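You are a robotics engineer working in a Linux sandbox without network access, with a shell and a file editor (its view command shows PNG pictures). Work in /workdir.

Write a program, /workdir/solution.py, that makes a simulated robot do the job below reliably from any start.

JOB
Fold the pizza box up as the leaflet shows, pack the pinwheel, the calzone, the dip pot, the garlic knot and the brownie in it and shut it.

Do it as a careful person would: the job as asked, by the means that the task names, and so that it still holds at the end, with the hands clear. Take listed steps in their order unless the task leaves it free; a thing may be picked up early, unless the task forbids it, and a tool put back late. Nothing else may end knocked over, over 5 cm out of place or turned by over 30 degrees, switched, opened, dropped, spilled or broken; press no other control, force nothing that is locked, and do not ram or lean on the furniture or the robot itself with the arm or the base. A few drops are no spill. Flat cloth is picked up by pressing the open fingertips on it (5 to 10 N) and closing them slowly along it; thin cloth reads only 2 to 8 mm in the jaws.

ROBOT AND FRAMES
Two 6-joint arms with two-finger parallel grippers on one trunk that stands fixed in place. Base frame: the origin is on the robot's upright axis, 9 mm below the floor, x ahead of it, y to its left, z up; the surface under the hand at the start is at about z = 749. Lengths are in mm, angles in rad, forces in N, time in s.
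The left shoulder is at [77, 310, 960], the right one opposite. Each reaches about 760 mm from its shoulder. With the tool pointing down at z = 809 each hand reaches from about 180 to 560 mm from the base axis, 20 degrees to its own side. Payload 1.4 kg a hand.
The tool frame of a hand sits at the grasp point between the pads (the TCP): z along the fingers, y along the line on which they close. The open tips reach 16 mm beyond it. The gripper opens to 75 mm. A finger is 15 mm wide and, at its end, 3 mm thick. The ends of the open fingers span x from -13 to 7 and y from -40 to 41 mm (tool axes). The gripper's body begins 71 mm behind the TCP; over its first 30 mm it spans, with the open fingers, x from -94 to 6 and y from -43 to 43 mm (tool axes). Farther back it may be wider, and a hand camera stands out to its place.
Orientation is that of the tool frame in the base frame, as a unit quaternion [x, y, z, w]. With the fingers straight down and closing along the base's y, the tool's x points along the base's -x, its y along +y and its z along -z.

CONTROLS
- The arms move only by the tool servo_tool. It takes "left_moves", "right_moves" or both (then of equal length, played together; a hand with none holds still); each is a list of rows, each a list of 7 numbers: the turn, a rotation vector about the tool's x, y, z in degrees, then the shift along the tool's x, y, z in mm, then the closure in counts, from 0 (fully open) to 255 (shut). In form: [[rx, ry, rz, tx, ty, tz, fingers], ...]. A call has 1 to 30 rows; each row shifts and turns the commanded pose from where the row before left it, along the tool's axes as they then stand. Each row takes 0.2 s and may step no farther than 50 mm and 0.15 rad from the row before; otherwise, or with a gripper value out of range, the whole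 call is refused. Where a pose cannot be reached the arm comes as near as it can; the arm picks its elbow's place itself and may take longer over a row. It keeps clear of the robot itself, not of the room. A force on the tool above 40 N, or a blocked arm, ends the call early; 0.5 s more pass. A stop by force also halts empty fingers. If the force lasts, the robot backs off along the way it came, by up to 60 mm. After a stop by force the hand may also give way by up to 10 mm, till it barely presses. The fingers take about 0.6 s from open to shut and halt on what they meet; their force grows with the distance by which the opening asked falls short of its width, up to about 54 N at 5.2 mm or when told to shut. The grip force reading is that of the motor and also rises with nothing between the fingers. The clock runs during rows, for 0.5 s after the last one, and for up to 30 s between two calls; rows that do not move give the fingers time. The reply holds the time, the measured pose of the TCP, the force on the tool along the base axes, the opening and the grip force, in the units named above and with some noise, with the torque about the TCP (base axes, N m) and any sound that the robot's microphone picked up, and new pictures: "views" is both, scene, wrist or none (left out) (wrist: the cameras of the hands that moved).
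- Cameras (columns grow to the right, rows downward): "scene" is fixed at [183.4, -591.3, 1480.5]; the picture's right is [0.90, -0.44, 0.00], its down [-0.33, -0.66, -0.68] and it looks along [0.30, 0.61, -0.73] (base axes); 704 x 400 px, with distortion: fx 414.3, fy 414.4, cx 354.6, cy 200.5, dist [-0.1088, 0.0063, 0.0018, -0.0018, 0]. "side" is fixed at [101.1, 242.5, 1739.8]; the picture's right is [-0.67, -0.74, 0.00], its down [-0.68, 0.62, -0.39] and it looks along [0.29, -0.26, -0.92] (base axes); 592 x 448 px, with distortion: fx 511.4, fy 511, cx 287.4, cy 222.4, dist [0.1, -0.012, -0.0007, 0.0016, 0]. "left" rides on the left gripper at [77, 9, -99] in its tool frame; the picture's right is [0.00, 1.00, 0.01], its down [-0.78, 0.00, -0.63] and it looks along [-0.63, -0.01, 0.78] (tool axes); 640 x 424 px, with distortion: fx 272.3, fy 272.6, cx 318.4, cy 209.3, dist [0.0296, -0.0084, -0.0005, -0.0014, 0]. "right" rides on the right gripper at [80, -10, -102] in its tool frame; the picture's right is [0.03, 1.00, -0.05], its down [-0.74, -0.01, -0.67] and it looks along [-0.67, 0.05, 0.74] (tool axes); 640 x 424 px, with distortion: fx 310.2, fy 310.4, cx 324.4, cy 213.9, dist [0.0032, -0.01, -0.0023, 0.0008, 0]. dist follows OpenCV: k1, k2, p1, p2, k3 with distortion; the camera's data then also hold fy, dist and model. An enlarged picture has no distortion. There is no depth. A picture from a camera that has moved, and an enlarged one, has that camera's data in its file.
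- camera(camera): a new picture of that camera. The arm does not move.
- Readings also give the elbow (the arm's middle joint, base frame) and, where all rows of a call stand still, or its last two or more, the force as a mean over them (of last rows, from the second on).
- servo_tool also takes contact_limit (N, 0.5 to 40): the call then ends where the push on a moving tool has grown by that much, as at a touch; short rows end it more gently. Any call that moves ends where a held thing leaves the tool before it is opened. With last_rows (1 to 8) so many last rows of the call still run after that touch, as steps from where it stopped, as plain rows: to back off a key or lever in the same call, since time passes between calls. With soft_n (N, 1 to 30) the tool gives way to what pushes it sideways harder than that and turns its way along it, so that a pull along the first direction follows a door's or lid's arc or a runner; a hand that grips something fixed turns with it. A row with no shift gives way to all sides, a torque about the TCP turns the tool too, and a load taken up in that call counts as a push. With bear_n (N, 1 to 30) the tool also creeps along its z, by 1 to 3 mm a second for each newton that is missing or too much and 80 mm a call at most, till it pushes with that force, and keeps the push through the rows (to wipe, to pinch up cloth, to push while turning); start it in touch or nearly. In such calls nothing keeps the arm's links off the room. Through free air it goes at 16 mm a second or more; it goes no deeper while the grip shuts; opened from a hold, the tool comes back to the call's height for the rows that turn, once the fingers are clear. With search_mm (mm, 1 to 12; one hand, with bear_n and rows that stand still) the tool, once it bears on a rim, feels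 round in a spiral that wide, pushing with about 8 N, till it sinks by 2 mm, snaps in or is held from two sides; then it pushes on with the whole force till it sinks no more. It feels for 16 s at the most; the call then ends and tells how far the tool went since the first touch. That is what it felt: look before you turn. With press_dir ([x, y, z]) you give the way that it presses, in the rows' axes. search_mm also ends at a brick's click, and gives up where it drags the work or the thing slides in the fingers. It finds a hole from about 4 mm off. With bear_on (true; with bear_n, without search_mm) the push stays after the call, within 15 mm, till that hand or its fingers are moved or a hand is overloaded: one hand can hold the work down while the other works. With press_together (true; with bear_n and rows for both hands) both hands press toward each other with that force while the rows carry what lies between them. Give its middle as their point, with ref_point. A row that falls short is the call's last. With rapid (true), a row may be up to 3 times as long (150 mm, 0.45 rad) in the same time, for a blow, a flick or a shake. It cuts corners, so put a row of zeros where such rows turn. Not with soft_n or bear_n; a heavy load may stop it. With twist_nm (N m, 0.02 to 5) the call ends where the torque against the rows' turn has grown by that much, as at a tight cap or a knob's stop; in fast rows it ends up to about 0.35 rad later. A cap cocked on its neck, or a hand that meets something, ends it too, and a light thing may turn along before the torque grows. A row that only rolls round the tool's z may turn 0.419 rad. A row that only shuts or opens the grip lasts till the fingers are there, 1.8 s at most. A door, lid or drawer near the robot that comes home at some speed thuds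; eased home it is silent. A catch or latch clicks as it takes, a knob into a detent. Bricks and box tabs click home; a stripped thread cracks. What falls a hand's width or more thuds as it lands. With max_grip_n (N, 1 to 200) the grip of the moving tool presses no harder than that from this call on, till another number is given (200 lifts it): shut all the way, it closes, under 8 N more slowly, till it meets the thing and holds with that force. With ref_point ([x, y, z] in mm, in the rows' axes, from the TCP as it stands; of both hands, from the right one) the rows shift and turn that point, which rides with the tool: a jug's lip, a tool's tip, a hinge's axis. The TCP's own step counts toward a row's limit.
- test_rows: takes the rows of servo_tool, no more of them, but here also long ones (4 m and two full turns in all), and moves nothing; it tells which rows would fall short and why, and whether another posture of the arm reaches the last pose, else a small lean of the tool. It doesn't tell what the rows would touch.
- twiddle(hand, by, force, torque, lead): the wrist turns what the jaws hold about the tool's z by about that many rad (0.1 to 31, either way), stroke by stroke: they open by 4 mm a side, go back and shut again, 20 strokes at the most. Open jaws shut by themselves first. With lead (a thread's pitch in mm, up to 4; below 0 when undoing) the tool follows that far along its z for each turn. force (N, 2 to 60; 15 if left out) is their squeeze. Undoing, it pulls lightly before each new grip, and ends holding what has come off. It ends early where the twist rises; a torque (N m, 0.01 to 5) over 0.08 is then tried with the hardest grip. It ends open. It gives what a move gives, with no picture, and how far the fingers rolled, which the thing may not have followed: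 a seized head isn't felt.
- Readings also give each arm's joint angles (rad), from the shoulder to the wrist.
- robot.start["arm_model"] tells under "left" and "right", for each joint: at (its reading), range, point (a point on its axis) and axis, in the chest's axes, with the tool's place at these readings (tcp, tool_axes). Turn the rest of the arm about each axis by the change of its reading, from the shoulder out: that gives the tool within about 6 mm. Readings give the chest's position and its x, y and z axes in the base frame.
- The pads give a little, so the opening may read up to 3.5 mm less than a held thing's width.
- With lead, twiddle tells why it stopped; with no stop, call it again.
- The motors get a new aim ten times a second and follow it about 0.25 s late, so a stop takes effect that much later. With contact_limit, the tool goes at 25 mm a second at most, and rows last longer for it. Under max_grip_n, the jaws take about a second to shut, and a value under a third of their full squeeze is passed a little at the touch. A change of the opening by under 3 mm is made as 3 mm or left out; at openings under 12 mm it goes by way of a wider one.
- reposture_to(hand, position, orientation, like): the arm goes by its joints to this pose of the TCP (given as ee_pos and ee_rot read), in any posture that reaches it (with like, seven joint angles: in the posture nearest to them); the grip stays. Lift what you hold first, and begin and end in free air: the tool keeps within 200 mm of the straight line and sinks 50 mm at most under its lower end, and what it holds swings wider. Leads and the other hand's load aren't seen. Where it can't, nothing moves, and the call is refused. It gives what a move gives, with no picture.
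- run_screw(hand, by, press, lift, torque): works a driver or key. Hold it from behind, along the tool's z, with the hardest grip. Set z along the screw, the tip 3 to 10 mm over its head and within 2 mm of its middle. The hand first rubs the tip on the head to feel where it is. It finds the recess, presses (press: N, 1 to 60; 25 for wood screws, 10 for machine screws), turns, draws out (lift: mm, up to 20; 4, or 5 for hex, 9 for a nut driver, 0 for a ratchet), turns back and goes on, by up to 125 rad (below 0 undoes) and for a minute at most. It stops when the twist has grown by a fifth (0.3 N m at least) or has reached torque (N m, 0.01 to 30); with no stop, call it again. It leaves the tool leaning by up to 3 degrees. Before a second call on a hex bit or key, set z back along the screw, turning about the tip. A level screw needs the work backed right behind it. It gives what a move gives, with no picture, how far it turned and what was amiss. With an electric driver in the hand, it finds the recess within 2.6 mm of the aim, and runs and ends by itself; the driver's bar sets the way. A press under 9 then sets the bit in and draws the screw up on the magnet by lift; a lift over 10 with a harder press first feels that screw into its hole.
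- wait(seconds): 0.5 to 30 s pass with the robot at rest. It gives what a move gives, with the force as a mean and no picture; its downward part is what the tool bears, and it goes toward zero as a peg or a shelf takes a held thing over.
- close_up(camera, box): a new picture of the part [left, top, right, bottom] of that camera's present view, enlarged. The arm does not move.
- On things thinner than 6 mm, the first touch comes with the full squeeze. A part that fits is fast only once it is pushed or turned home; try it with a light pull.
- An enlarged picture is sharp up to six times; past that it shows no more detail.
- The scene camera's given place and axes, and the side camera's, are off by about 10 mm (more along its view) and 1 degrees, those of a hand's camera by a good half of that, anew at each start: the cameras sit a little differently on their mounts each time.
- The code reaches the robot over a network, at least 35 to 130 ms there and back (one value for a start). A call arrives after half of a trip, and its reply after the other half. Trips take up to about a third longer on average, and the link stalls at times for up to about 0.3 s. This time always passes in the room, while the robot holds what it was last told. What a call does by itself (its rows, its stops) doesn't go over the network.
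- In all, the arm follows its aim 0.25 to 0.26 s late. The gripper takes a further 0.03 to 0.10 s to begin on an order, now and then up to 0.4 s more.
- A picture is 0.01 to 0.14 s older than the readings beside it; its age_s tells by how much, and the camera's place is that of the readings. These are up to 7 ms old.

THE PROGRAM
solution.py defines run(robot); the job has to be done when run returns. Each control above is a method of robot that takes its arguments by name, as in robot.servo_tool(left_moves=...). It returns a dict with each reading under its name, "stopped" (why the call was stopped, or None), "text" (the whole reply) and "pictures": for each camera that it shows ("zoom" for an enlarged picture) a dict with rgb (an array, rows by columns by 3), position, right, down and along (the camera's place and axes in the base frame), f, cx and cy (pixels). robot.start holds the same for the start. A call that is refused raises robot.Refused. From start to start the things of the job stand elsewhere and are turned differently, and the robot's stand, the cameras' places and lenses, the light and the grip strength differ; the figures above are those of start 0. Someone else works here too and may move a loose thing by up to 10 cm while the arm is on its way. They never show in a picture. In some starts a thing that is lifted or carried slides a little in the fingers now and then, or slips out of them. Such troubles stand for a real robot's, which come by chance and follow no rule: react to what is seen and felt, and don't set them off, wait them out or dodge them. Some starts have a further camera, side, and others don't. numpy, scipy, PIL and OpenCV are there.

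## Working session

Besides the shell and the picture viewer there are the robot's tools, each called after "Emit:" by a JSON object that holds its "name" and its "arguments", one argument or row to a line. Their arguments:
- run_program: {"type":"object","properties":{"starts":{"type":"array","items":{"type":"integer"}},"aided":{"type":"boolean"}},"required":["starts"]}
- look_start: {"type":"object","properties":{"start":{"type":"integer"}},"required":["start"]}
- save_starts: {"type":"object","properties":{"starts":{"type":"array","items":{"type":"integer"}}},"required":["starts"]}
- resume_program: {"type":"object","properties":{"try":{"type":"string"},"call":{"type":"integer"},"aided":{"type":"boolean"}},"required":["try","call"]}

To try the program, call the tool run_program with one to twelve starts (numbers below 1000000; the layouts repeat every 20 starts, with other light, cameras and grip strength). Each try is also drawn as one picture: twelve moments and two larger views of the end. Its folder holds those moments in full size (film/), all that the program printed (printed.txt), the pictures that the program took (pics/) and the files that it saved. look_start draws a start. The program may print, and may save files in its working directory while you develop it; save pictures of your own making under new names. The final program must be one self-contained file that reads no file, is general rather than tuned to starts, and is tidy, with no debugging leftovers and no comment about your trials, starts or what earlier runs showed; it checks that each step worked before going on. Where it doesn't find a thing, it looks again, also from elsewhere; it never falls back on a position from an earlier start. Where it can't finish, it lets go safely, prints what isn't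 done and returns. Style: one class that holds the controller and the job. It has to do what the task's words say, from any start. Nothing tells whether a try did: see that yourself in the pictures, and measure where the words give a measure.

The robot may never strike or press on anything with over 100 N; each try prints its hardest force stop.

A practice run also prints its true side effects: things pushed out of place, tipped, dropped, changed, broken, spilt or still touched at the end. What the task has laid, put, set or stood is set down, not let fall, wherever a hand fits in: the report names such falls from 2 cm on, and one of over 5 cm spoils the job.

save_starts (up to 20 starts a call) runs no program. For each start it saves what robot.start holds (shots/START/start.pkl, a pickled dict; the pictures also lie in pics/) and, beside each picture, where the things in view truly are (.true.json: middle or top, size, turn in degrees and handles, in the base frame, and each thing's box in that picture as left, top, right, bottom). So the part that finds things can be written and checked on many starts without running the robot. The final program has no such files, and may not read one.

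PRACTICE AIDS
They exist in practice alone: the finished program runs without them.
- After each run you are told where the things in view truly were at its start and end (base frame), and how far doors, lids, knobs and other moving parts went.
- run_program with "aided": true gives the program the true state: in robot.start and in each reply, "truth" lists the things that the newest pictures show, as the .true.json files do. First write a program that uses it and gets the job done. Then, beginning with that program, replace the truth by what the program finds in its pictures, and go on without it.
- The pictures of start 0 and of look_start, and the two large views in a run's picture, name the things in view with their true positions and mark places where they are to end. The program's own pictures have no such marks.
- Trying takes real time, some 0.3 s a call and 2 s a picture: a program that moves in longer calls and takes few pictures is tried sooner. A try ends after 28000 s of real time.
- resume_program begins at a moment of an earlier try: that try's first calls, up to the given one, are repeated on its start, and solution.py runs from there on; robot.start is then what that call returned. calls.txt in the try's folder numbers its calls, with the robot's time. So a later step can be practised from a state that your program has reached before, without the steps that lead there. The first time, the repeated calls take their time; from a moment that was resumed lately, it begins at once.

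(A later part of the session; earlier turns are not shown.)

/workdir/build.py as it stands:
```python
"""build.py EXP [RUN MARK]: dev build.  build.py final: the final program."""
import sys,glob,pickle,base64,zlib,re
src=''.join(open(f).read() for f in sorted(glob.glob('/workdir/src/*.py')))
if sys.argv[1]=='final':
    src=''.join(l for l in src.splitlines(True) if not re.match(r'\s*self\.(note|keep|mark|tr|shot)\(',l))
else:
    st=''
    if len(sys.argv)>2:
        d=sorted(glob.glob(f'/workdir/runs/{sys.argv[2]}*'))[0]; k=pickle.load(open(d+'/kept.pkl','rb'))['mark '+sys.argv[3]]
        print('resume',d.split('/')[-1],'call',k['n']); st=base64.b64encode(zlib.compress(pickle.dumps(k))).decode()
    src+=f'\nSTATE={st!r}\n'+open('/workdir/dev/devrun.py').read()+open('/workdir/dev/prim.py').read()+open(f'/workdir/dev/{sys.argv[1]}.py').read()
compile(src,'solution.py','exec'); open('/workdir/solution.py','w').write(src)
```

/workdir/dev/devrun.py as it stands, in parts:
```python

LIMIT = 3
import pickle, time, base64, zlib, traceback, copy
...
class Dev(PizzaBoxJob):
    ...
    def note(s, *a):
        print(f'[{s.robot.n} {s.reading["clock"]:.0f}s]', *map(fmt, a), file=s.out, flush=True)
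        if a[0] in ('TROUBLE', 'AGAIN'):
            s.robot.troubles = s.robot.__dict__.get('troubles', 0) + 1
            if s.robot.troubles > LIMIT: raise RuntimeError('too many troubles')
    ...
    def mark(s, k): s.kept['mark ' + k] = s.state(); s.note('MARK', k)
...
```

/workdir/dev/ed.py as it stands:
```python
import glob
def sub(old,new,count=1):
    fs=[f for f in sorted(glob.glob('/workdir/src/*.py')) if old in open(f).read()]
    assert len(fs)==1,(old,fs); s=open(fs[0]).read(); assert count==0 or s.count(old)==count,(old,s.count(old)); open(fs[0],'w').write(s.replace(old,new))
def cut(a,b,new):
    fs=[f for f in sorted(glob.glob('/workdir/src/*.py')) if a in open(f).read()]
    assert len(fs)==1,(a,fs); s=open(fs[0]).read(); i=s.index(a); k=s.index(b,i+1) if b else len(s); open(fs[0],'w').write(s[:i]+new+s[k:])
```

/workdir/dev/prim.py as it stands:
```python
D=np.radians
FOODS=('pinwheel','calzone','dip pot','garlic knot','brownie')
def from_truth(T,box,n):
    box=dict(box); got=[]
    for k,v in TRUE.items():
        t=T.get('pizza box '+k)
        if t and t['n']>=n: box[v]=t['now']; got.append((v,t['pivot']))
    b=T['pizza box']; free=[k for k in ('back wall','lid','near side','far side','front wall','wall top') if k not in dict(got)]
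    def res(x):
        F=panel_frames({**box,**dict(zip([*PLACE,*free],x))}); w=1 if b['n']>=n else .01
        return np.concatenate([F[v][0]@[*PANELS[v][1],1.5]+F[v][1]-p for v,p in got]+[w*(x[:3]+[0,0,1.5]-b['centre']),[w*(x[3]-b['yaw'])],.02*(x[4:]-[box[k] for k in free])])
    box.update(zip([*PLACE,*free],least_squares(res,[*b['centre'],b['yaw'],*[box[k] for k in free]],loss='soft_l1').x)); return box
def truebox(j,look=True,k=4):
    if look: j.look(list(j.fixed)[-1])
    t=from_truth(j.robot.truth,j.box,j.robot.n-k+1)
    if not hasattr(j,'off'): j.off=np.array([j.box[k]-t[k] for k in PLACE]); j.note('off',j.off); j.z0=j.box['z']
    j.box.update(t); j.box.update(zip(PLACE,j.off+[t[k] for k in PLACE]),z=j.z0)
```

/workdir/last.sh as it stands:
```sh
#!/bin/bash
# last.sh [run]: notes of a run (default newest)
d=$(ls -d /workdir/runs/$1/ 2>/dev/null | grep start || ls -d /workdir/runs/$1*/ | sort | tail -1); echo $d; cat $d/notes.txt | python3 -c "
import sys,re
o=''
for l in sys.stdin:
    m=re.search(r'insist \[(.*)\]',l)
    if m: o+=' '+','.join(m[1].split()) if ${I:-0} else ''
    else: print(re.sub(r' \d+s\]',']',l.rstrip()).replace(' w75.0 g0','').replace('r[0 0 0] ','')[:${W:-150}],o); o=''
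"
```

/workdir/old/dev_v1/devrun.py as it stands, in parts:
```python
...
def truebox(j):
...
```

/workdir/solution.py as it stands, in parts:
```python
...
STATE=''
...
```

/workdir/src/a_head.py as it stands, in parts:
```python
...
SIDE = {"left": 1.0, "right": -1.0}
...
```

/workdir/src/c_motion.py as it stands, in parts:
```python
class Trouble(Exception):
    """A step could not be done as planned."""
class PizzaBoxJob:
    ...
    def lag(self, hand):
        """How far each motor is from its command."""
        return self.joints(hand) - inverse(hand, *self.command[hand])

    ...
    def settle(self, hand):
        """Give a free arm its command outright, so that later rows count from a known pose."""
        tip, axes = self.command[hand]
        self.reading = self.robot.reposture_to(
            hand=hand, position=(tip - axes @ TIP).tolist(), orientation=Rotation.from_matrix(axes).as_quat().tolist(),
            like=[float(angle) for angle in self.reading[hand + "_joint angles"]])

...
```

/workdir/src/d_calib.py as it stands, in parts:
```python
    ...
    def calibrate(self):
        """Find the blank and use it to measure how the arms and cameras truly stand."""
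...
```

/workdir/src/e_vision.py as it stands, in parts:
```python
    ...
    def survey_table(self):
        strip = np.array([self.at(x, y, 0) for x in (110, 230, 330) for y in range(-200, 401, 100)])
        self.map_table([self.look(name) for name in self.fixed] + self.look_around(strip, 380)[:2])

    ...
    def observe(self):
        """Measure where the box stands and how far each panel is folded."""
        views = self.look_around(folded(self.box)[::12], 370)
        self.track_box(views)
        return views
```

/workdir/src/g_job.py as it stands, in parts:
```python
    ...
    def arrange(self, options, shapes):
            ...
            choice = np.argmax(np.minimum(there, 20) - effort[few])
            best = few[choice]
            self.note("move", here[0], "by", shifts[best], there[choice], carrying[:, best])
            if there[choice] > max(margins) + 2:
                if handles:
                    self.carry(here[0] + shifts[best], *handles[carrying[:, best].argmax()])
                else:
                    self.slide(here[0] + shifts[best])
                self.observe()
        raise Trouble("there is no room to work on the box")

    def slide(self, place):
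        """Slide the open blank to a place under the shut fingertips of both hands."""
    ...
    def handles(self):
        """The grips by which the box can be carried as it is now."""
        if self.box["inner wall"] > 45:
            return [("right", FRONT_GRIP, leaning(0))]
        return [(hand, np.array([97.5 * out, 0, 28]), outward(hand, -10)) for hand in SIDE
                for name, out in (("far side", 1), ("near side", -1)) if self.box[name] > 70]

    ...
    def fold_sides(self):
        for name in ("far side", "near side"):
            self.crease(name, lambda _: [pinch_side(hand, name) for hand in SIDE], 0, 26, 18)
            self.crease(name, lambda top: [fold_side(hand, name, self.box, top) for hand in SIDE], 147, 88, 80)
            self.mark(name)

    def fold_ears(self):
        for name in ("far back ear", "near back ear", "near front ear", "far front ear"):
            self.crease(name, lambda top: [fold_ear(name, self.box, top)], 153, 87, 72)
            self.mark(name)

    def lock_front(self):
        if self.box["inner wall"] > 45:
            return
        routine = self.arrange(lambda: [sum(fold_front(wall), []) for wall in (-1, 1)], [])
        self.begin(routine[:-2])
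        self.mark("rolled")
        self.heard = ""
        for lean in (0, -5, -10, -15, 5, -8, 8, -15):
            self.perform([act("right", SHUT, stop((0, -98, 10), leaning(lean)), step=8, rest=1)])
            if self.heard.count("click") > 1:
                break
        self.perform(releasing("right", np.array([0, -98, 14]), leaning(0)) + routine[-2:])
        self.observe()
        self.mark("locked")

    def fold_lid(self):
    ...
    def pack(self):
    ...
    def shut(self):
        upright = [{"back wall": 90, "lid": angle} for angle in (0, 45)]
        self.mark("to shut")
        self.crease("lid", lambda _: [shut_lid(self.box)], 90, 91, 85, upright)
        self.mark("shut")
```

```bash
cd /workdir && cat > dev/x7.py <<'E'
def experiment(j):
    if not STATE:
        j.calibrate(); truebox(j); j.survey_table()
        for h in SIDE:
            a=np.degrees(j.lag(h)); j.settle(h); j.note('settle',a,np.degrees(j.lag(h)))
        j.mark("cal")
    j.fold_sides(); j.fold_ears(); j.lock_front(); j.fold_lid(); j.pack(); j.shut()
E
python3 - <<'E'
exec(open('/workdir/dev/ed.py').read())
sub('''        if self.box["inner wall"] > 45:
            return
        routine''','''        if self.locked():
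            return
        routine''')
sub('''        if self.box["inner wall"] > 45:
            return [("right"''','''        if self.locked():
            return [("right"''')
sub('''    def lock_front(self):''','''    def locked(self):
        return self.box["front wall"] > 80 and self.box["wall top"] + self.box["inner wall"] > 165

    def lock_front(self):''')
sub('''        self.observe()
        self.mark("locked")''','''        self.observe()
        if not self.locked():
            raise Trouble("the front wall does not lock")
        self.mark("locked")''')
E
sed -i 's/^LIMIT = 3/LIMIT = 6/' dev/devrun.py; python3 build.py x7
```

```text
(no output)
```

Emit:
{"name": "run_program", "arguments": {
  "starts": [1,2,3,8,10,12,15,16],
  "aided": true
}}

```text
start 1: the program ran to its end; ended at 262 s after 224 calls; force stops 1, the hardest at 40 N; side effects: none; picture: runs/056_start1/film.png
truly, at the start (base frame, mm): pizza box middle [339.0, -169.0, 741.0], turned 5.0 degrees; pinwheel middle [559.0, -52.0, 753.0], turned 37.0 degrees; pizza box inside top [338.0, -168.0, 742.0], turned 5.0 degrees; calzone middle [573.0, 32.0, 755.0], turned -120.0 degrees; dip pot middle [563.0, 113.0, 754.0], turned 114.0 degrees; garlic knot middle [559.0, -190.0, 754.0], turned 51.0 degrees; brownie middle [584.0, -114.0, 753.0], turned -158.0 degrees; pizza box front wall middle [349.0, -296.0, 741.0], turned to -0.0 degrees (shut 90.0, open 0.0); pizza box wall top middle [351.0, -325.0, 741.0], turned to -0.0 degrees (shut 90.0, open 0.0); pizza box left side middle [217.0, -179.0, 741.0], turned to 0.0 degrees (shut 90.0, open 0.0); pizza box left front ear middle [227.0, -306.0, 741.0], turned to -0.0 degrees (shut 90.0, open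 0.0); pizza box inner wall middle [354.0, -353.0, 741.0], turned to 0.0 degrees (shut 90.0, open 0.0); pizza box right side middle [460.0, -159.0, 741.0], turned to 0.0 degrees (shut 90.0, open 0.0); pizza box right front ear middle [471.0, -286.0, 741.0], turned to -0.0 degrees (shut 90.0, open 0.0); pizza box back wall middle [328.0, -42.0, 741.0], turned to -0.0 degrees (shut 90.0, open 0.0); pizza box left back ear middle [207.0, -53.0, 741.0], turned to 0.0 degrees (shut 90.0, open 0.0)
truly, at the end (base frame, mm): pizza box middle [297.0, -165.0, 741.0], turned 4.0 degrees; pinwheel middle [559.0, -52.0, 753.0], turned 37.0 degrees; pizza box inside top [297.0, -163.0, 742.0], turned 4.0 degrees; calzone middle [573.0, 32.0, 755.0], turned -120.0 degrees; dip pot middle [563.0, 113.0, 754.0], turned 114.0 degrees; garlic knot middle [559.0, -190.0, 754.0], turned 51.0 degrees; brownie middle [584.0, -114.0, 753.0], turned -158.0 degrees; pizza box lid middle [280.0, 84.0, 741.0], turned to -0.0 degrees (shut 90.0, open 0.0); pizza box left lid wing middle [168.0, 79.0, 741.0], turned to 0.0 degrees (shut 90.0, open 0.0); pizza box back wall middle [289.0, -38.0, 741.0], turned to 0.0 degrees (shut 90.0, open 0.0); pizza box right lid wing middle [392.0, 95.0, 741.0], turned to 0.0 degrees (shut 90.0, open 0.0); pizza box lid flap middle [272.0, 201.0, 741.0], turned to 0.0 degrees (shut 90.0, open 0.0); pizza box front wall middle [306.0, -292.0, 741.0], turned to 0.1 degrees (shut 90.0, open 0.0); pizza box wall top middle [308.0, -321.0, 741.0], turned to -0.1 degrees (shut 90.0, open 0.0); pizza box left back ear middle [167.0, -47.0, 741.0], turned to 0.1 degrees (shut 90.0, open 0.0); pizza box inner wall middle [310.0, -349.0, 741.0], turned to -0.0 degrees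 (shut 90.0, open 0.0)
truly, parts that move: pizza box front wall turns from 90 (shut) to 0 (open) degrees: -0 at the start, -0 to 0.1 on the way, 0.1 at the end; pizza box wall top turns from 90 (shut) to 0 (open) degrees: -0 at the start, -0.1 to -0 on the way, -0.1 at the end; pizza box left side turns from 90 (shut) to 0 (open) degrees: 0 at the start, 0 to 0.1 on the way, 0 at the end; pizza box left front ear turns from 90 (shut) to 0 (open) degrees: -0 at the start, -0 to 0.1 on the way, 0 at the end; pizza box inner wall turns from 90 (shut) to 0 (open) degrees: 0 at the start, 0 to 0 on the way, -0 at the end; pizza box right side turns from 90 (shut) to 0 (open) degrees: 0 at the start, 0 to 12.2 on the way, 11.5 at the end; pizza box right front ear turns from 90 (shut) to 0 (open) degrees: -0 at the start, -0 to -0 on the way, -0 at the end; pizza box back wall turns from 90 (shut) to 0 (open) degrees: -0 at the start, -0 to -0 on the way, 0 at the end

start 2: the program ran to its end; ended at 847 s after 910 calls; force stops 0; side effects: none; picture: runs/056_start2/film.png
truly, at the start (base frame, mm): pizza box middle [340.0, 48.0, 750.0], turned 16.0 degrees; pinwheel middle [560.0, 58.0, 761.0], turned -17.0 degrees; pizza box inside top [340.0, 49.0, 751.0], turned 16.0 degrees; calzone middle [542.0, 135.0, 764.0], turned -107.0 degrees; dip pot middle [534.0, 264.0, 763.0], turned 129.0 degrees; garlic knot middle [565.0, -23.0, 765.0], turned 177.0 degrees; brownie middle [568.0, -94.0, 763.0], turned 126.0 degrees; pizza box left front ear middle [257.0, -108.0, 750.0], turned to -0.0 degrees (shut 90.0, open 0.0); pizza box left side middle [223.0, 15.0, 750.0], turned to 0.0 degrees (shut 90.0, open 0.0); pizza box front wall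 middle [374.0, -75.0, 750.0], turned to -0.0 degrees (shut 90.0, open 0.0); pizza box wall top middle [382.0, -103.0, 750.0], turned to -0.0 degrees (shut 90.0, open 0.0); pizza box back wall middle [306.0, 170.0, 750.0], turned to -0.0 degrees (shut 90.0, open 0.0); pizza box inner wall middle [390.0, -130.0, 750.0], turned to 0.0 degrees (shut 90.0, open 0.0); pizza box left back ear middle [189.0, 137.0, 750.0], turned to 0.0 degrees (shut 90.0, open 0.0); pizza box lid middle [273.0, 288.0, 750.0], turned to 0.0 degrees (shut 90.0, open 0.0); pizza box right back ear middle [424.0, 203.0, 750.0], turned to 0.0 degrees (shut 90.0, open 0.0)
truly, at the end (base frame, mm): pizza box middle [362.0, 94.0, 750.0], turned 7.0 degrees; pinwheel middle [561.0, 57.0, 761.0], turned -17.0 degrees; pizza box inside top [362.0, 96.0, 751.0], turned 7.0 degrees; calzone middle [543.0, 135.0, 764.0], turned -107.0 degrees; dip pot middle [536.0, 264.0, 763.0], turned 129.0 degrees; garlic knot middle [565.0, -23.0, 765.0], turned 177.0 degrees; brownie middle [568.0, -95.0, 763.0], turned 126.0 degrees; pizza box left side middle [266.0, 82.0, 775.0], turned to 89.5 degrees (shut 90.0, open 0.0); pizza box left front ear middle [308.0, -14.0, 775.0], turned to 85.0 degrees (shut 90.0, open 0.0); pizza box right back ear middle [420.0, 201.0, 778.0], turned to 89.0 degrees (shut 90.0, open 0.0); pizza box lid middle [331.0, 342.0, 750.0], turned to -0.1 degrees (shut 90.0, open 0.0); pizza box back wall middle [346.0, 221.0, 750.0], turned to 0.0 degrees (shut 90.0, open 0.0); pizza box right lid wing middle [442.0, 359.0, 750.0], turned to 0.1 degrees (shut 90.0, open 0.0); pizza box left back ear middle [282.0, 186.0, 775.0], turned to 84.2 degrees (shut 90.0, open 0.0); pizza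 box wall top middle [382.0, -57.0, 770.0], turned to -0.8 degrees (shut 90.0, open 0.0); pizza box front wall middle [378.0, -30.0, 759.0], turned to 22.1 degrees (shut 90.0, open 0.0)
truly, parts that move: pizza box left front ear turns from 90 (shut) to 0 (open) degrees: -0 at the start, -48.8 to 151.8 on the way, 85 at the end; pizza box left side turns from 90 (shut) to 0 (open) degrees: 0 at the start, 0 to 151.9 on the way, 89.5 at the end; pizza box front wall turns from 90 (shut) to 0 (open) degrees: -0 at the start, -0 to 80.6 on the way, 22.1 at the end; pizza box wall top turns from 90 (shut) to 0 (open) degrees: -0 at the start, -0.8 to 7.4 on the way, -0.8 at the end; pizza box back wall turns from 90 (shut) to 0 (open) degrees: -0 at the start, -1.8 to 0.4 on the way, 0 at the end; pizza box inner wall turns from 90 (shut) to 0 (open) degrees: 0 at the start, -0.3 to 6.5 on the way, -0.3 at the end; pizza box left back ear turns from 90 (shut) to 0 (open) degrees: 0 at the start, -48.8 to 152.1 on the way, 84.2 at the end; pizza box lid turns from 90 (shut) to 0 (open) degrees: 0 at the start, -0.1 to 0.1 on the way, -0.1 at the end

start 3: the program ran to its end; ended at 246 s after 214 calls; force stops 0; side effects: none; picture: runs/056_start3/film.png
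truly, at the start (base frame, mm): pizza box middle [312.0, -59.0, 732.0], turned 7.0 degrees; pinwheel middle [555.0, -39.0, 744.0], turned 19.0 degrees; pizza box inside top [312.0, -58.0, 734.0], turned 7.0 degrees; calzone middle [555.0, 29.0, 746.0], turned 27.0 degrees; dip pot middle [585.0, 98.0, 745.0], turned -81.0 degrees; garlic knot middle [532.0, -184.0, 747.0], turned 153.0 degrees; brownie middle [556.0, -121.0, 745.0], turned 123.0 degrees; pizza box wall top middle [333.0, -214.0, 732.0], turned to -0.0 degrees (shut 90.0, open 0.0); pizza box inner wall middle [336.0, -242.0, 732.0], turned to 0.0 degrees (shut 90.0, open 0.0); pizza box front wall middle [329.0, -186.0, 732.0], turned to -0.0 degrees (shut 90.0, open 0.0); pizza box left front ear middle [208.0, -202.0, 732.0], turned to -0.0 degrees (shut 90.0, open 0.0); pizza box right front ear middle [450.0, -170.0, 732.0], turned to -0.0 degrees (shut 90.0, open 0.0); pizza box lid flap middle [265.0, 304.0, 732.0], turned to 0.0 degrees (shut 90.0, open 0.0); pizza box left side middle [191.0, -75.0, 732.0], turned to 0.0 degrees (shut 90.0, open 0.0); pizza box right side middle [434.0, -44.0, 732.0], turned to 0.0 degrees (shut 90.0, open 0.0); pizza box right lid wing middle [391.0, 206.0, 732.0], turned to 0.0 degrees (shut 90.0, open 0.0)
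truly, at the end (base frame, mm): pizza box middle [289.0, -58.0, 732.0], turned 6.0 degrees; pinwheel middle [555.0, -39.0, 744.0], turned 19.0 degrees; pizza box inside top [288.0, -56.0, 734.0], turned 6.0 degrees; calzone middle [555.0, 29.0, 746.0], turned 27.0 degrees; dip pot middle [585.0, 98.0, 745.0], turned -81.0 degrees; garlic knot middle [532.0, -184.0, 747.0], turned 153.0 degrees; brownie middle [556.0, -121.0, 745.0], turned 123.0 degrees; pizza box lid middle [262.0, 190.0, 732.0], turned to -0.0 degrees (shut 90.0, open 0.0); pizza box left lid wing middle [150.0, 181.0, 732.0], turned to 0.0 degrees (shut 90.0, open 0.0); pizza box back wall middle [275.0, 69.0, 732.0], turned to 0.0 degrees (shut 90.0, open 0.0); pizza box left back ear middle [154.0, 55.0, 732.0], turned to 0.1 degrees (shut 90.0, open 0.0); pizza box right lid wing middle [373.0, 205.0, 732.0], turned to 0.0 degrees (shut 90.0, open 0.0); pizza box lid flap middle [249.0, 307.0, 732.0], turned to 0.0 degrees (shut 90.0, open 0.0); pizza box front wall middle [302.0, -184.0, 732.0], turned to 0.1 degrees (shut 90.0, open 0.0); pizza box right back ear middle [396.0, 81.0, 734.0], turned to 0.0 degrees (shut 90.0, open 0.0); pizza box wall top middle [305.0, -213.0, 732.0], turned to -0.0 degrees (shut 90.0, open 0.0)
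truly, parts that move: pizza box wall top turns from 90 (shut) to 0 (open) degrees: -0 at the start, -0 to -0 on the way, -0 at the end; pizza box inner wall turns from 90 (shut) to 0 (open) degrees: 0 at the start, 0 to 0 on the way, -0 at the end; pizza box front wall turns from 90 (shut) to 0 (open) degrees: -0 at the start, -0 to 0.1 on the way, 0.1 at the end; pizza box left front ear turns from 90 (shut) to 0 (open) degrees: -0 at the start, -0 to -0 on the way, 0 at the end; pizza box right front ear turns from 90 (shut) to 0 (open) degrees: -0 at the start, -0 to -0 on the way, 0 at the end; pizza box lid flap turns from 90 (shut) to 0 (open) degrees: 0 at the start, 0 to 0 on the way, 0 at the end; pizza box left side turns from 90 (shut) to 0 (open) degrees: 0 at the start, 0 to 0 on the way, 0 at the end; pizza box right side turns from 90 (shut) to 0 (open) degrees: 0 at the start, 0 to 4.9 on the way, 4.9 at the end

start 8: the program ran to its end; ended at 261 s after 228 calls; force stops 1, the hardest at 40 N; side effects: none; picture: runs/056_start8/film.png
truly, at the start (base frame, mm): pizza box middle [290.0, -203.0, 733.0], turned -6.0 degrees; pinwheel middle [522.0, -76.0, 745.0], turned 143.0 degrees; pizza box inside top [290.0, -202.0, 735.0], turned -6.0 degrees; calzone middle [550.0, 113.0, 748.0], turned -36.0 degrees; dip pot middle [543.0, 42.0, 746.0], turned 141.0 degrees; garlic knot middle [513.0, -22.0, 747.0], turned -26.0 degrees; brownie middle [537.0, 229.0, 747.0], turned -3.0 degrees; pizza box back wall middle [303.0, -77.0, 733.0], turned to -0.0 degrees (shut 90.0, open 0.0); pizza box left side middle [168.0, -190.0, 733.0], turned to 0.0 degrees (shut 90.0, open 0.0); pizza box right side middle [411.0,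 -216.0, 733.0], turned to 0.0 degrees (shut 90.0, open 0.0); pizza box left back ear middle [182.0, -64.0, 733.0], turned to 0.0 degrees (shut 90.0, open 0.0); pizza box right back ear middle [424.0, -90.0, 733.0], turned to 0.0 degrees (shut 90.0, open 0.0); pizza box front wall middle [276.0, -330.0, 733.0], turned to -0.0 degrees (shut 90.0, open 0.0); pizza box wall top middle [273.0, -359.0, 733.0], turned to -0.0 degrees (shut 90.0, open 0.0); pizza box left front ear middle [155.0, -317.0, 733.0], turned to -0.0 degrees (shut 90.0, open 0.0); pizza box right front ear middle [398.0, -343.0, 733.0], turned to -0.0 degrees (shut 90.0, open 0.0)
truly, at the end (base frame, mm): pizza box middle [266.0, -196.0, 733.0], turned -7.0 degrees; pinwheel middle [522.0, -76.0, 745.0], turned 143.0 degrees; pizza box inside top [266.0, -194.0, 735.0], turned -7.0 degrees; calzone middle [550.0, 113.0, 748.0], turned -36.0 degrees; dip pot middle [543.0, 42.0, 746.0], turned 141.0 degrees; garlic knot middle [513.0, -22.0, 747.0], turned -26.0 degrees; brownie middle [537.0, 229.0, 747.0], turned -3.0 degrees; pizza box front wall middle [251.0, -322.0, 733.0], turned to 0.1 degrees (shut 90.0, open 0.0); pizza box wall top middle [248.0, -351.0, 733.0], turned to -0.0 degrees (shut 90.0, open 0.0); pizza box inner wall middle [245.0, -379.0, 733.0], turned to -0.0 degrees (shut 90.0, open 0.0); pizza box right front ear middle [370.0, -336.0, 744.0], turned to -0.0 degrees (shut 90.0, open 0.0); pizza box left front ear middle [130.0, -308.0, 733.0], turned to 0.0 degrees (shut 90.0, open 0.0); pizza box right side middle [385.0, -210.0, 744.0], turned to 23.9 degrees (shut 90.0, open 0.0); pizza box lid middle [295.0, 52.0, 733.0], turned to 0.0 degrees (shut 90.0, open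 0.0); pizza box left lid wing middle [184.0, 68.0, 733.0], turned to 0.0 degrees (shut 90.0, open 0.0); pizza box left side middle [145.0, -182.0, 733.0], turned to 0.0 degrees (shut 90.0, open 0.0)
truly, parts that move: pizza box back wall turns from 90 (shut) to 0 (open) degrees: -0 at the start, -0 to 0.1 on the way, -0 at the end; pizza box left side turns from 90 (shut) to 0 (open) degrees: 0 at the start, 0 to 0 on the way, 0 at the end; pizza box right side turns from 90 (shut) to 0 (open) degrees: 0 at the start, 0 to 54.3 on the way, 23.9 at the end; pizza box left back ear turns from 90 (shut) to 0 (open) degrees: 0 at the start, 0 to 0.1 on the way, 0.1 at the end; pizza box right back ear turns from 90 (shut) to 0 (open) degrees: 0 at the start, 0 to 0 on the way, 0 at the end; pizza box front wall turns from 90 (shut) to 0 (open) degrees: -0 at the start, -0 to 0.1 on the way, 0.1 at the end; pizza box wall top turns from 90 (shut) to 0 (open) degrees: -0 at the start, -0 to -0 on the way, -0 at the end; pizza box left front ear turns from 90 (shut) to 0 (open) degrees: -0 at the start, -0 to -0 on the way, 0 at the end

start 10: the program ran to its end; ended at 401 s after 333 calls; force stops 0; side effects: none; picture: runs/056_start10/film.png
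truly, at the start (base frame, mm): pizza box middle [437.0, -101.0, 738.0], turned 6.0 degrees; pinwheel middle [641.0, 40.0, 749.0], turned 118.0 degrees; pizza box inside top [437.0, -99.0, 739.0], turned 6.0 degrees; calzone middle [637.0, 119.0, 751.0], turned -124.0 degrees; dip pot middle [636.0, -41.0, 751.0], turned 35.0 degrees; garlic knot middle [662.0, -129.0, 751.0], turned 130.0 degrees; brownie middle [594.0, 212.0, 750.0], turned -63.0 degrees; pizza box left lid wing middle [297.0, 138.0, 738.0], turned to 0.0 degrees (shut 90.0, open 0.0); pizza box left side middle [315.0, -115.0, 738.0], turned to 0.0 degrees (shut 90.0, open 0.0); pizza box left front ear middle [330.0, -241.0, 738.0], turned to -0.0 degrees (shut 90.0, open 0.0); pizza box lid middle [409.0, 147.0, 738.0], turned to 0.0 degrees (shut 90.0, open 0.0); pizza box left back ear middle [302.0, 11.0, 738.0], turned to 0.0 degrees (shut 90.0, open 0.0); pizza box lid flap middle [396.0, 263.0, 738.0], turned to 0.0 degrees (shut 90.0, open 0.0); pizza box back wall middle [423.0, 25.0, 738.0], turned to -0.0 degrees (shut 90.0, open 0.0); pizza box front wall middle [451.0, -228.0, 738.0], turned to -0.0 degrees (shut 90.0, open 0.0); pizza box wall top middle [454.0, -256.0, 738.0], turned to -0.0 degrees (shut 90.0, open 0.0)
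truly, at the end (base frame, mm): pizza box middle [362.0, -138.0, 738.0], turned 6.0 degrees; pinwheel middle [641.0, 40.0, 749.0], turned 118.0 degrees; pizza box inside top [362.0, -137.0, 739.0], turned 6.0 degrees; calzone middle [637.0, 119.0, 751.0], turned -124.0 degrees; dip pot middle [636.0, -41.0, 751.0], turned 35.0 degrees; garlic knot middle [662.0, -129.0, 751.0], turned 130.0 degrees; brownie middle [594.0, 212.0, 750.0], turned -63.0 degrees; pizza box back wall middle [348.0, -12.0, 738.0], turned to -0.0 degrees (shut 90.0, open 0.0); pizza box lid middle [334.0, 109.0, 738.0], turned to 0.0 degrees (shut 90.0, open 0.0); pizza box left lid wing middle [222.0, 100.0, 738.0], turned to 0.1 degrees (shut 90.0, open 0.0); pizza box left back ear middle [226.0, -26.0, 738.0], turned to 0.1 degrees (shut 90.0, open 0.0); pizza box front wall middle [376.0, -265.0, 738.0], turned to 0.0 degrees (shut 90.0, open 0.0); pizza box left front ear middle [255.0, -279.0, 738.0], turned to 0.0 degrees (shut 90.0, open 0.0); pizza box right lid wing middle [445.0, 125.0, 738.0], turned to 0.1 degrees (shut 90.0, open 0.0); pizza box wall top middle [379.0, -293.0, 738.0], turned to -0.0 degrees (shut 90.0, open 0.0); pizza box right back ear middle [469.0, 1.0, 738.0], turned to 0.0 degrees (shut 90.0, open 0.0)
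truly, parts that move: pizza box left lid wing turns from 90 (shut) to 0 (open) degrees: 0 at the start, 0 to 0.1 on the way, 0.1 at the end; pizza box left side turns from 90 (shut) to 0 (open) degrees: 0 at the start, 0 to 0 on the way, 0 at the end; pizza box left front ear turns from 90 (shut) to 0 (open) degrees: -0 at the start, -0 to 0.1 on the way, 0 at the end; pizza box lid turns from 90 (shut) to 0 (open) degrees: 0 at the start, 0 to 0 on the way, 0 at the end; pizza box left back ear turns from 90 (shut) to 0 (open) degrees: 0 at the start, 0 to 0.1 on the way, 0.1 at the end; pizza box lid flap turns from 90 (shut) to 0 (open) degrees: 0 at the start, 0 to 0 on the way, 0 at the end; pizza box back wall turns from 90 (shut) to 0 (open) degrees: -0 at the start, -0 to -0 on the way, -0 at the end; pizza box front wall turns from 90 (shut) to 0 (open) degrees: -0 at the start, -0 to 0.1 on the way, 0 at the end

start 12: the program ran to its end; ended at 308 s after 287 calls; force stops 0; side effects: none; picture: runs/056_start12/film.png
truly, at the start (base frame, mm): pizza box middle [275.0, -63.0, 745.0], turned -4.0 degrees; pinwheel middle [514.0, -85.0, 756.0], turned -29.0 degrees; pizza box inside top [276.0, -61.0, 746.0], turned -4.0 degrees; calzone middle [533.0, -18.0, 758.0], turned 150.0 degrees; dip pot middle [464.0, -151.0, 757.0], turned -106.0 degrees; garlic knot middle [445.0, -217.0, 758.0], turned 126.0 degrees; brownie middle [545.0, 72.0, 757.0], turned -62.0 degrees; pizza box back wall middle [285.0, 64.0, 745.0], turned to -0.0 degrees (shut 90.0, open 0.0); pizza box left back ear middle [164.0, 73.0, 745.0], turned to 0.0 degrees (shut 90.0, open 0.0); pizza box lid middle [295.0, 186.0, 745.0], turned to 0.0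 degrees (shut 90.0, open 0.0); pizza box wall top middle [263.0, -218.0, 745.0], turned to -0.0 degrees (shut 90.0, open 0.0); pizza box inner wall middle [261.0, -247.0, 745.0], turned to 0.0 degrees (shut 90.0, open 0.0); pizza box front wall middle [266.0, -189.0, 745.0], turned to -0.0 degrees (shut 90.0, open 0.0); pizza box right back ear middle [407.0, 54.0, 745.0], turned to 0.0 degrees (shut 90.0, open 0.0); pizza box right front ear middle [387.0, -199.0, 745.0], turned to -0.0 degrees (shut 90.0, open 0.0); pizza box left lid wing middle [183.0, 198.0, 745.0], turned to 0.0 degrees (shut 90.0, open 0.0)
truly, at the end (base frame, mm): pizza box middle [259.0, 25.0, 745.0], turned 4.0 degrees; pinwheel middle [514.0, -85.0, 756.0], turned -29.0 degrees; pizza box inside top [259.0, 26.0, 746.0], turned 4.0 degrees; calzone middle [533.0, -18.0, 758.0], turned 150.0 degrees; dip pot middle [464.0, -151.0, 757.0], turned -106.0 degrees; garlic knot middle [445.0, -217.0, 758.0], turned 126.0 degrees; brownie middle [545.0, 72.0, 757.0], turned -62.0 degrees; pizza box lid middle [242.0, 273.0, 745.0], turned to -0.0 degrees (shut 90.0, open 0.0); pizza box back wall middle [250.0, 152.0, 745.0], turned to 0.0 degrees (shut 90.0, open 0.0); pizza box front wall middle [268.0, -102.0, 745.0], turned to 0.1 degrees (shut 90.0, open 0.0); pizza box wall top middle [270.0, -131.0, 745.0], turned to 0.0 degrees (shut 90.0, open 0.0); pizza box left lid wing middle [130.0, 269.0, 745.0], turned to 0.1 degrees (shut 90.0, open 0.0); pizza box right lid wing middle [354.0, 285.0, 745.0], turned to 0.3 degrees (shut 90.0, open 0.0); pizza box right side middle [381.0, 33.0, 746.0], turned to 3.3 degrees (shut 90.0, open 0.0); pizza box inner wall middle [272.0, -160.0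, 745.0], turned to 0.0 degrees (shut 90.0, open 0.0); pizza box left side middle [137.0, 16.0, 745.0], turned to 0.0 degrees (shut 90.0, open 0.0)
truly, parts that move: pizza box back wall turns from 90 (shut) to 0 (open) degrees: -0 at the start, -0 to 0.1 on the way, 0 at the end; pizza box left back ear turns from 90 (shut) to 0 (open) degrees: 0 at the start, 0 to 0 on the way, 0 at the end; pizza box lid turns from 90 (shut) to 0 (open) degrees: 0 at the start, 0 to 0 on the way, -0 at the end; pizza box wall top turns from 90 (shut) to 0 (open) degrees: -0 at the start, -0 to -0 on the way, 0 at the end; pizza box inner wall turns from 90 (shut) to 0 (open) degrees: 0 at the start, 0 to 0 on the way, 0 at the end; pizza box front wall turns from 90 (shut) to 0 (open) degrees: -0 at the start, -0 to 0.1 on the way, 0.1 at the end; pizza box right back ear turns from 90 (shut) to 0 (open) degrees: 0 at the start, 0 to 0.3 on the way, 0.3 at the end; pizza box right front ear turns from 90 (shut) to 0 (open) degrees: -0 at the start, -0 to 0.1 on the way, 0.1 at the end

start 15: the program ran to its end; ended at 292 s after 236 calls; force stops 0; side effects: pizza box lid is still touched; picture: runs/056_start15/film.png
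truly, at the start (base frame, mm): pizza box middle [303.0, -4.0, 740.0], turned -21.0 degrees; pinwheel middle [545.0, -19.0, 752.0], turned 53.0 degrees; pizza box inside top [304.0, -2.0, 742.0], turned -21.0 degrees; calzone middle [557.0, 51.0, 755.0], turned -141.0 degrees; dip pot middle [584.0, 169.0, 754.0], turned 148.0 degrees; garlic knot middle [546.0, -86.0, 755.0], turned 139.0 degrees; brownie middle [505.0, -160.0, 753.0], turned -36.0 degrees; pizza box right front ear middle [370.0, -167.0, 740.0], turned to -0.0 degrees (shut 90.0, open 0.0); pizza box lid middle [394.0, 228.0, 740.0], turned to 0.0 degrees (shut 90.0, open 0.0); pizza box back wall middle [350.0, 115.0, 740.0], turned to -0.0 degrees (shut 90.0, open 0.0); pizza box left lid wing middle [291.0, 273.0, 740.0], turned to 0.0 degrees (shut 90.0, open 0.0); pizza box left back ear middle [236.0, 159.0, 740.0], turned to 0.0 degrees (shut 90.0, open 0.0); pizza box wall top middle [246.0, -149.0, 740.0], turned to -0.0 degrees (shut 90.0, open 0.0); pizza box front wall middle [257.0, -122.0, 740.0], turned to -0.0 degrees (shut 90.0, open 0.0); pizza box inner wall middle [236.0, -175.0, 740.0], turned to 0.0 degrees (shut 90.0, open 0.0); pizza box right lid wing middle [500.0, 191.0, 740.0], turned to 0.0 degrees (shut 90.0, open 0.0)
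truly, at the end (base frame, mm): pizza box middle [281.0, 13.0, 740.0], turned -24.0 degrees; pinwheel middle [545.0, -19.0, 752.0], turned 53.0 degrees; pizza box inside top [282.0, 14.0, 742.0], turned -24.0 degrees; calzone middle [557.0, 51.0, 755.0], turned -141.0 degrees; dip pot middle [584.0, 169.0, 754.0], turned 148.0 degrees; garlic knot middle [546.0, -86.0, 755.0], turned 139.0 degrees; brownie middle [505.0, -160.0, 753.0], turned -36.0 degrees; pizza box lid middle [381.0, 241.0, 740.0], turned to 0.0 degrees (shut 90.0, open 0.0); pizza box back wall middle [332.0, 129.0, 740.0], turned to -0.0 degrees (shut 90.0, open 0.0); pizza box left lid wing middle [280.0, 289.0, 740.0], turned to 0.0 degrees (shut 90.0, open 0.0); pizza box front wall middle [230.0, -104.0, 740.0], turned to 0.1 degrees (shut 90.0, open 0.0); pizza box left back ear middle [220.0, 178.0, 740.0], turned to 0.0 degrees (shut 90.0, open 0.0); pizza box right lid wing middle [485.0, 199.0, 740.0], turned to 0.0 degrees (shut 90.0, open 0.0); pizza box right back ear middle [441.0, 81.0, 751.0], turned to 0.0 degrees (shut 90.0, open 0.0); pizza box wall top middle [218.0, -130.0, 740.0], turned to -0.1 degrees (shut 90.0, open 0.0); pizza box right side middle [391.0, -35.0, 751.0], turned to 25.4 degrees (shut 90.0, open 0.0)
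truly, parts that move: pizza box right front ear turns from 90 (shut) to 0 (open) degrees: -0 at the start, -0 to -0 on the way, 0 at the end; pizza box lid turns from 90 (shut) to 0 (open) degrees: 0 at the start, -0.1 to 0 on the way, 0 at the end; pizza box back wall turns from 90 (shut) to 0 (open) degrees: -0 at the start, -0 to -0 on the way, -0 at the end; pizza box left lid wing turns from 90 (shut) to 0 (open) degrees: 0 at the start, 0 to 0 on the way, 0 at the end; pizza box left back ear turns from 90 (shut) to 0 (open) degrees: 0 at the start, 0 to 0 on the way, 0 at the end; pizza box wall top turns from 90 (shut) to 0 (open) degrees: -0 at the start, -0.1 to -0 on the way, -0.1 at the end; pizza box front wall turns from 90 (shut) to 0 (open) degrees: -0 at the start, -0 to 0.2 on the way, 0.1 at the end; pizza box inner wall turns from 90 (shut) to 0 (open) degrees: 0 at the start, 0 to 0 on the way, -0 at the end

start 16: the program ran to its end; ended at 262 s after 245 calls; force stops 0; side effects: pizza box is still touched; pizza box lid is still touched; picture: runs/056_start16/film.png
truly, at the start (base frame, mm): pizza box middle [371.0, -33.0, 734.0], turned 22.0 degrees; pinwheel middle [579.0, -18.0, 746.0], turned -40.0 degrees; pizza box inside top [370.0, -31.0, 736.0], turned 22.0 degrees; calzone middle [598.0, -105.0, 748.0], turned 167.0 degrees; dip pot middle [597.0, -187.0, 748.0], turned 141.0 degrees; garlic knot middle [563.0, 47.0, 749.0], turned 42.0 degrees; brownie middle [553.0, 109.0, 748.0], turned 108.0 degrees; pizza box front wall middle [418.0, -151.0, 734.0], turned to -0.0 degrees (shut 90.0, open 0.0); pizza box wall top middle [429.0, -178.0, 734.0], turned to -0.0 degrees (shut 90.0, open 0.0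); pizza box inner wall middle [440.0, -204.0, 734.0], turned to 0.0 degrees (shut 90.0, open 0.0); pizza box left front ear middle [305.0, -196.0, 734.0], turned to -0.0 degrees (shut 90.0, open 0.0); pizza box back wall middle [324.0, 86.0, 734.0], turned to -0.0 degrees (shut 90.0, open 0.0); pizza box lid middle [278.0, 199.0, 734.0], turned to 0.0 degrees (shut 90.0, open 0.0); pizza box left side middle [258.0, -78.0, 734.0], turned to 0.0 degrees (shut 90.0, open 0.0); pizza box right front ear middle [532.0, -106.0, 734.0], turned to -0.0 degrees (shut 90.0, open 0.0); pizza box right back ear middle [437.0, 130.0, 734.0], turned to 0.0 degrees (shut 90.0, open 0.0)
truly, at the end (base frame, mm): pizza box middle [351.0, 4.0, 734.0], turned 19.0 degrees; pinwheel middle [579.0, -18.0, 746.0], turned -40.0 degrees; pizza box inside top [350.0, 6.0, 736.0], turned 19.0 degrees; calzone middle [598.0, -105.0, 748.0], turned 167.0 degrees; dip pot middle [597.0, -187.0, 748.0], turned 141.0 degrees; garlic knot middle [563.0, 47.0, 749.0], turned 42.0 degrees; brownie middle [553.0, 109.0, 748.0], turned 108.0 degrees; pizza box lid middle [271.0, 240.0, 734.0], turned to 0.0 degrees (shut 90.0, open 0.0); pizza box back wall middle [310.0, 125.0, 734.0], turned to -0.0 degrees (shut 90.0, open 0.0); pizza box front wall middle [391.0, -117.0, 734.0], turned to 0.2 degrees (shut 90.0, open 0.0); pizza box wall top middle [401.0, -144.0, 735.0], turned to 0.0 degrees (shut 90.0, open 0.0); pizza box left lid wing middle [163.0, 207.0, 734.0], turned to 0.0 degrees (shut 90.0, open 0.0); pizza box right lid wing middle [376.0, 279.0, 734.0], turned to 0.0 degrees (shut 90.0, open 0.0); pizza box left side middle [235.0, -35.0, 734.0], turned to 0.1 degrees (shut 90.0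, open 0.0); pizza box inner wall middle [410.0, -171.0, 735.0], turned to 0.0 degrees (shut 90.0, open 0.0); pizza box right side middle [466.0, 43.0, 739.0], turned to 9.7 degrees (shut 90.0, open 0.0)
truly, parts that move: pizza box front wall turns from 90 (shut) to 0 (open) degrees: -0 at the start, -0 to 0.2 on the way, 0.2 at the end; pizza box wall top turns from 90 (shut) to 0 (open) degrees: -0 at the start, -0 to -0 on the way, 0 at the end; pizza box inner wall turns from 90 (shut) to 0 (open) degrees: 0 at the start, 0 to 0 on the way, 0 at the end; pizza box left front ear turns from 90 (shut) to 0 (open) degrees: -0 at the start, -0 to -0 on the way, 0 at the end; pizza box back wall turns from 90 (shut) to 0 (open) degrees: -0 at the start, -0 to -0 on the way, -0 at the end; pizza box lid turns from 90 (shut) to 0 (open) degrees: 0 at the start, 0 to 0 on the way, 0 at the end; pizza box left side turns from 90 (shut) to 0 (open) degrees: 0 at the start, 0 to 0.1 on the way, 0.1 at the end; pizza box right front ear turns from 90 (shut) to 0 (open) degrees: -0 at the start, -0 to -0 on the way, 0 at the end
```

```bash
cd /workdir; for s in 1 3; do W=120 ./last.sh 056_start$s | sed -n '10,42p' | grep -v "margins\|seen"; done;  W=120 ./last.sh 056_start15 | sed -n '10,$p' | grep -v "margins\|seen" | head -40
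```

```text
[101] settle [-0.3 -1.4  1.4  1.1  0.8 -1.1] [-0.1 -1.4  1.4  1.1  0.8 -0.9] 
[101] MARK cal 
[101] first far side 0.00 0 
[108] R [116 -23 4] e[-3 -3 1] r[0 1 0] | X=339 Y=-169 YAW=5 
[110] R [116 -21 3] e[-1 -1 0] r[0 0 -1] | 
[112] R [119 -21 3] e[2 -1 1] w60.9 g9 | 
[114] R [107 -20 14] e[-2 0 -5] r[1 1 0] w43.9 g0 | fs=4 
[116] R [86 -19 5] e[-16 1 -22] r[0 4 1] w0.0 g21 | 
[118] R [123 -17 93] e[11 3 3] r[1 -2 0] w74.6 g0 | X=337 
[124] AGAIN far side 0.00 0 
[131] R [116 -21 4] e[-3 -1 0] w74.5 g0 | 
[133] R [116 -20 2] e[-1 0 0] w74.5 g0 | 
[135] R [116 -20 3] e[-1 0 1] w62.2 g7 | 
[137] R [96 -18 10] e[-14 2 -9] r[1 2 0] w26.9 g0 | fs=7 X=328 
[139] R [82 -17 5] e[-20 3 -22] r[1 5 1] w0.0 g0 | 
[141] R [121 -16 93] e[9 4 4] r[1 -3 0] | 
[147] AGAIN far side 0.00 0 
[154] R [115 -22 4] e[-4 -2 1] r[0 1 0] w74.8 g0 | 
[156] R [114 -21 2] e[-2 -1 0] w74.8 g0 | 
[158] R [118 -21 3] e[1 -1 1] w62.9 g13 | X=330 
[160] R [101 -19 12] e[-8 1 -6] r[1 2 0] w39.4 g0 | X=319 Y=-167 
[162] R [82 -16 5] e[-20 4 -23] r[1 5 2] w0.0 g9 | 
[164] R [121 -16 95] e[9 4 5] r[1 -2 0] | 
[170] AGAIN far side 6.64 10.0 
[177] R [117 -23 4] e[-2 -3 0] | 
[179] R [116 -21 2] e[-1 -1 0] | 
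[99] settle [-0.  -1.6  1.9  1.3  1.1 -0.7] [ 0.  -1.4  1.2  1.1  1.2 -0.5] 
[99] MARK cal 
[99] first far side 0.00 0 
[106] R [116 -23 4] e[-3 -3 1] r[-1 1 0] w74.9 g0 | X=312 Y=-59 YAW=7 
[108] R [116 -23 5] e[-1 -3 2] r[-1 0 -1] w74.9 g0 | 
[110] R [118 -24 5] e[1 -4 3] r[-1 0 0] w61.4 g20 | 
[112] R [104 -26 14] e[-5 -6 -5] r[-1 1 -1] w36.7 g0 | fs=4 
[114] R [87 -26 8] e[-15 -6 -20] r[-1 4 0] w0.0 g4 | X=310 
[116] R [119 -16 93] e[7 4 3] r[1 -2 0] w74.9 g0 | 
[122] AGAIN far side 4.35 10.0 
[129] R [115 -19 5] e[-4 1 1] w74.9 g0 | 
[131] R [115 -20 4] e[-2 0 2] w74.9 g0 | 
[133] R [119 -19 6] e[2 1 3] w60.8 g13 | 
[135] R [107 -22 14] e[-2 -2 -4] r[0 1 0] w39.3 g0 | 
[137] R [88 -23 8] e[-14 -3 -20] r[-1 4 1] w0.0 g39 | X=308 
[139] R [120 -15 94] e[8 5 5] r[0 -2 0] w74.6 g0 | 
[145] AGAIN far side 4.36 20.0 
[152] R [117 -24 4] e[-2 -4 1] w74.6 g0 | 
[154] R [117 -24 5] e[0 -4 2] r[-1 0 0] w74.4 g0 | 
[156] R [119 -24 5] e[2 -4 3] r[-1 0 0] w61.6 g20 | fs=5 
[158] R [101 -26 11] e[-8 -6 -7] r[-1 1 -1] w26.5 g0 | X=306 
[160] R [88 -26 8] e[-15 -6 -20] r[-1 3 0] w0.0 g0 | 
[162] R [119 -14 94] e[7 6 4] r[1 -2 0] w74.9 g0 | X=304 
[168] AGAIN far side 4.41 30.0 
[175] R [116 -20 4] e[-3 0 1] w74.9 g0 | 
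[177] R [115 -22 4] e[-2 -2 2] w74.9 g0 | 
[99] settle [ 0.  -1.8  1.7  0.3  1.  -0.9] [ 0.  -1.8  1.7  0.3  1.  -0.9] 
[99] MARK cal 
[99] first far side 0.00 0 
[106] R [120 -24 3] e[1 -4 0] r[-1 0 0] | X=303 Y=-4 YAW=-21 
[108] R [119 -22 3] e[2 -2 0] w74.8 g0 | 
[110] R [119 -22 3] e[2 -2 0] r[-1 0 0] w61.0 g14 | X=305 
[112] R [111 -22 15] e[2 -2 -3] w50.1 g0 | fs=7 X=303 
[114] R [89 -21 4] e[-13 -1 -23] r[1 4 0] w0.0 g46 | 
[116] R [116 -17 91] e[4 3 1] r[1 -2 0] | Y=-2 
[122] AGAIN far side 7.20 10.0 
[129] R [116 -21 4] e[-3 -1 0] | 
[131] R [116 -20 3] e[0 0 0] w74.8 g0 | 
[133] R [117 -20 3] e[0 0 0] w64.4 g14 | 
[135] R [110 -20 15] e[0 0 -3] r[1 1 0] w55.2 g3 | fs=36 X=298 Y=0 
[137] R [92 -18 8] e[-11 2 -19] r[1 3 0] w9.8 g0 | fs=12 X=294 Y=4 
[139] R [116 -16 92] e[3 4 2] r[1 -2 0] | X=290 Y=6 YAW=-23 
[145] AGAIN far side 11.2 20.0 
[152] R [120 -23 4] e[1 -3 0] | 
[154] R [119 -22 3] e[2 -2 0] w74.8 g0 | 
[156] R [118 -22 2] e[1 -2 0] w61.0 g11 | X=292 
[158] R [110 -21 15] e[1 -1 -3] r[1 1 0] w47.3 g5 | fs=36 X=282 Y=11 
[160] R [104 -21 22] e[1 -1 -6] w46.2 g18 | fs=56 
[162] R [112 -20 90] e[0 0 0] | fs=25 Y=13 
[168] first far side 24.6 147 
[168] move [279.3  13.1 740.1 -23.3] by [24.2  9.   0.   2.9] 20.8 [-25.2] 
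[175] L [-5 191 5] e[-5 1 1] r[0 1 0] w0.0 g46 | 
[176] SHORT right hand would fall short: row 6, 7, 8, 9, 10 (row 6: the arm would meet the robot's body; short by 7.0 mm 
[177] SHORT right hand would fall short: row 6, 7, 8, 9, 10 (row 6: the arm would meet the robot's body; short by 7.0 mm 
[178] SHORT right hand would fall short: row 6, 7, 8, 9, 10 (row 6: the arm would meet the robot's body; short by 8.0 mm 
[179] SHORT right hand would fall short: row 6, 7, 8, 9, 10 (row 6: the arm would meet the robot's body; short by 9.0 mm 
[180] SHORT right hand would fall short: row 6, 7, 8, 9, 10 (row 6: the arm would meet the robot's body; short by 10.0 m 
[180] TROUBLE the arm would meet the robot's body 
[196] AGAIN far side 25.4 147 
[196] move [279.3  13.  740.1 -23.3] by [25.4 -9.8  0.   3.6] 21.3 [-25.2] 
[203] L [-5 189 5] e[-5 -1 1] r[0 1 0] w0.0 g43 | 
[204] SHORT right hand would fall short: row 6, 7, 8, 9, 10 (row 6: the arm would meet the robot's body; short by 6.0 mm 
[205] SHORT right hand would fall short: row 6, 7, 8, 9, 10 (row 6: the arm would meet the robot's body; short by 6.0 mm 
[206] SHORT right hand would fall short: row 6, 7, 8, 9, 10 (row 6: the arm would meet the robot's body; short by 7.0 mm 
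[207] SHORT right hand would fall short: row 6, 7, 8, 9, 10 (row 6: the arm would meet the robot's body; short by 8.0 mm 
[208] SHORT right hand would fall short: row 6, 7, 8, 9, 10 (row 6: the arm would meet the robot's body; short by 9.0 mm 
```

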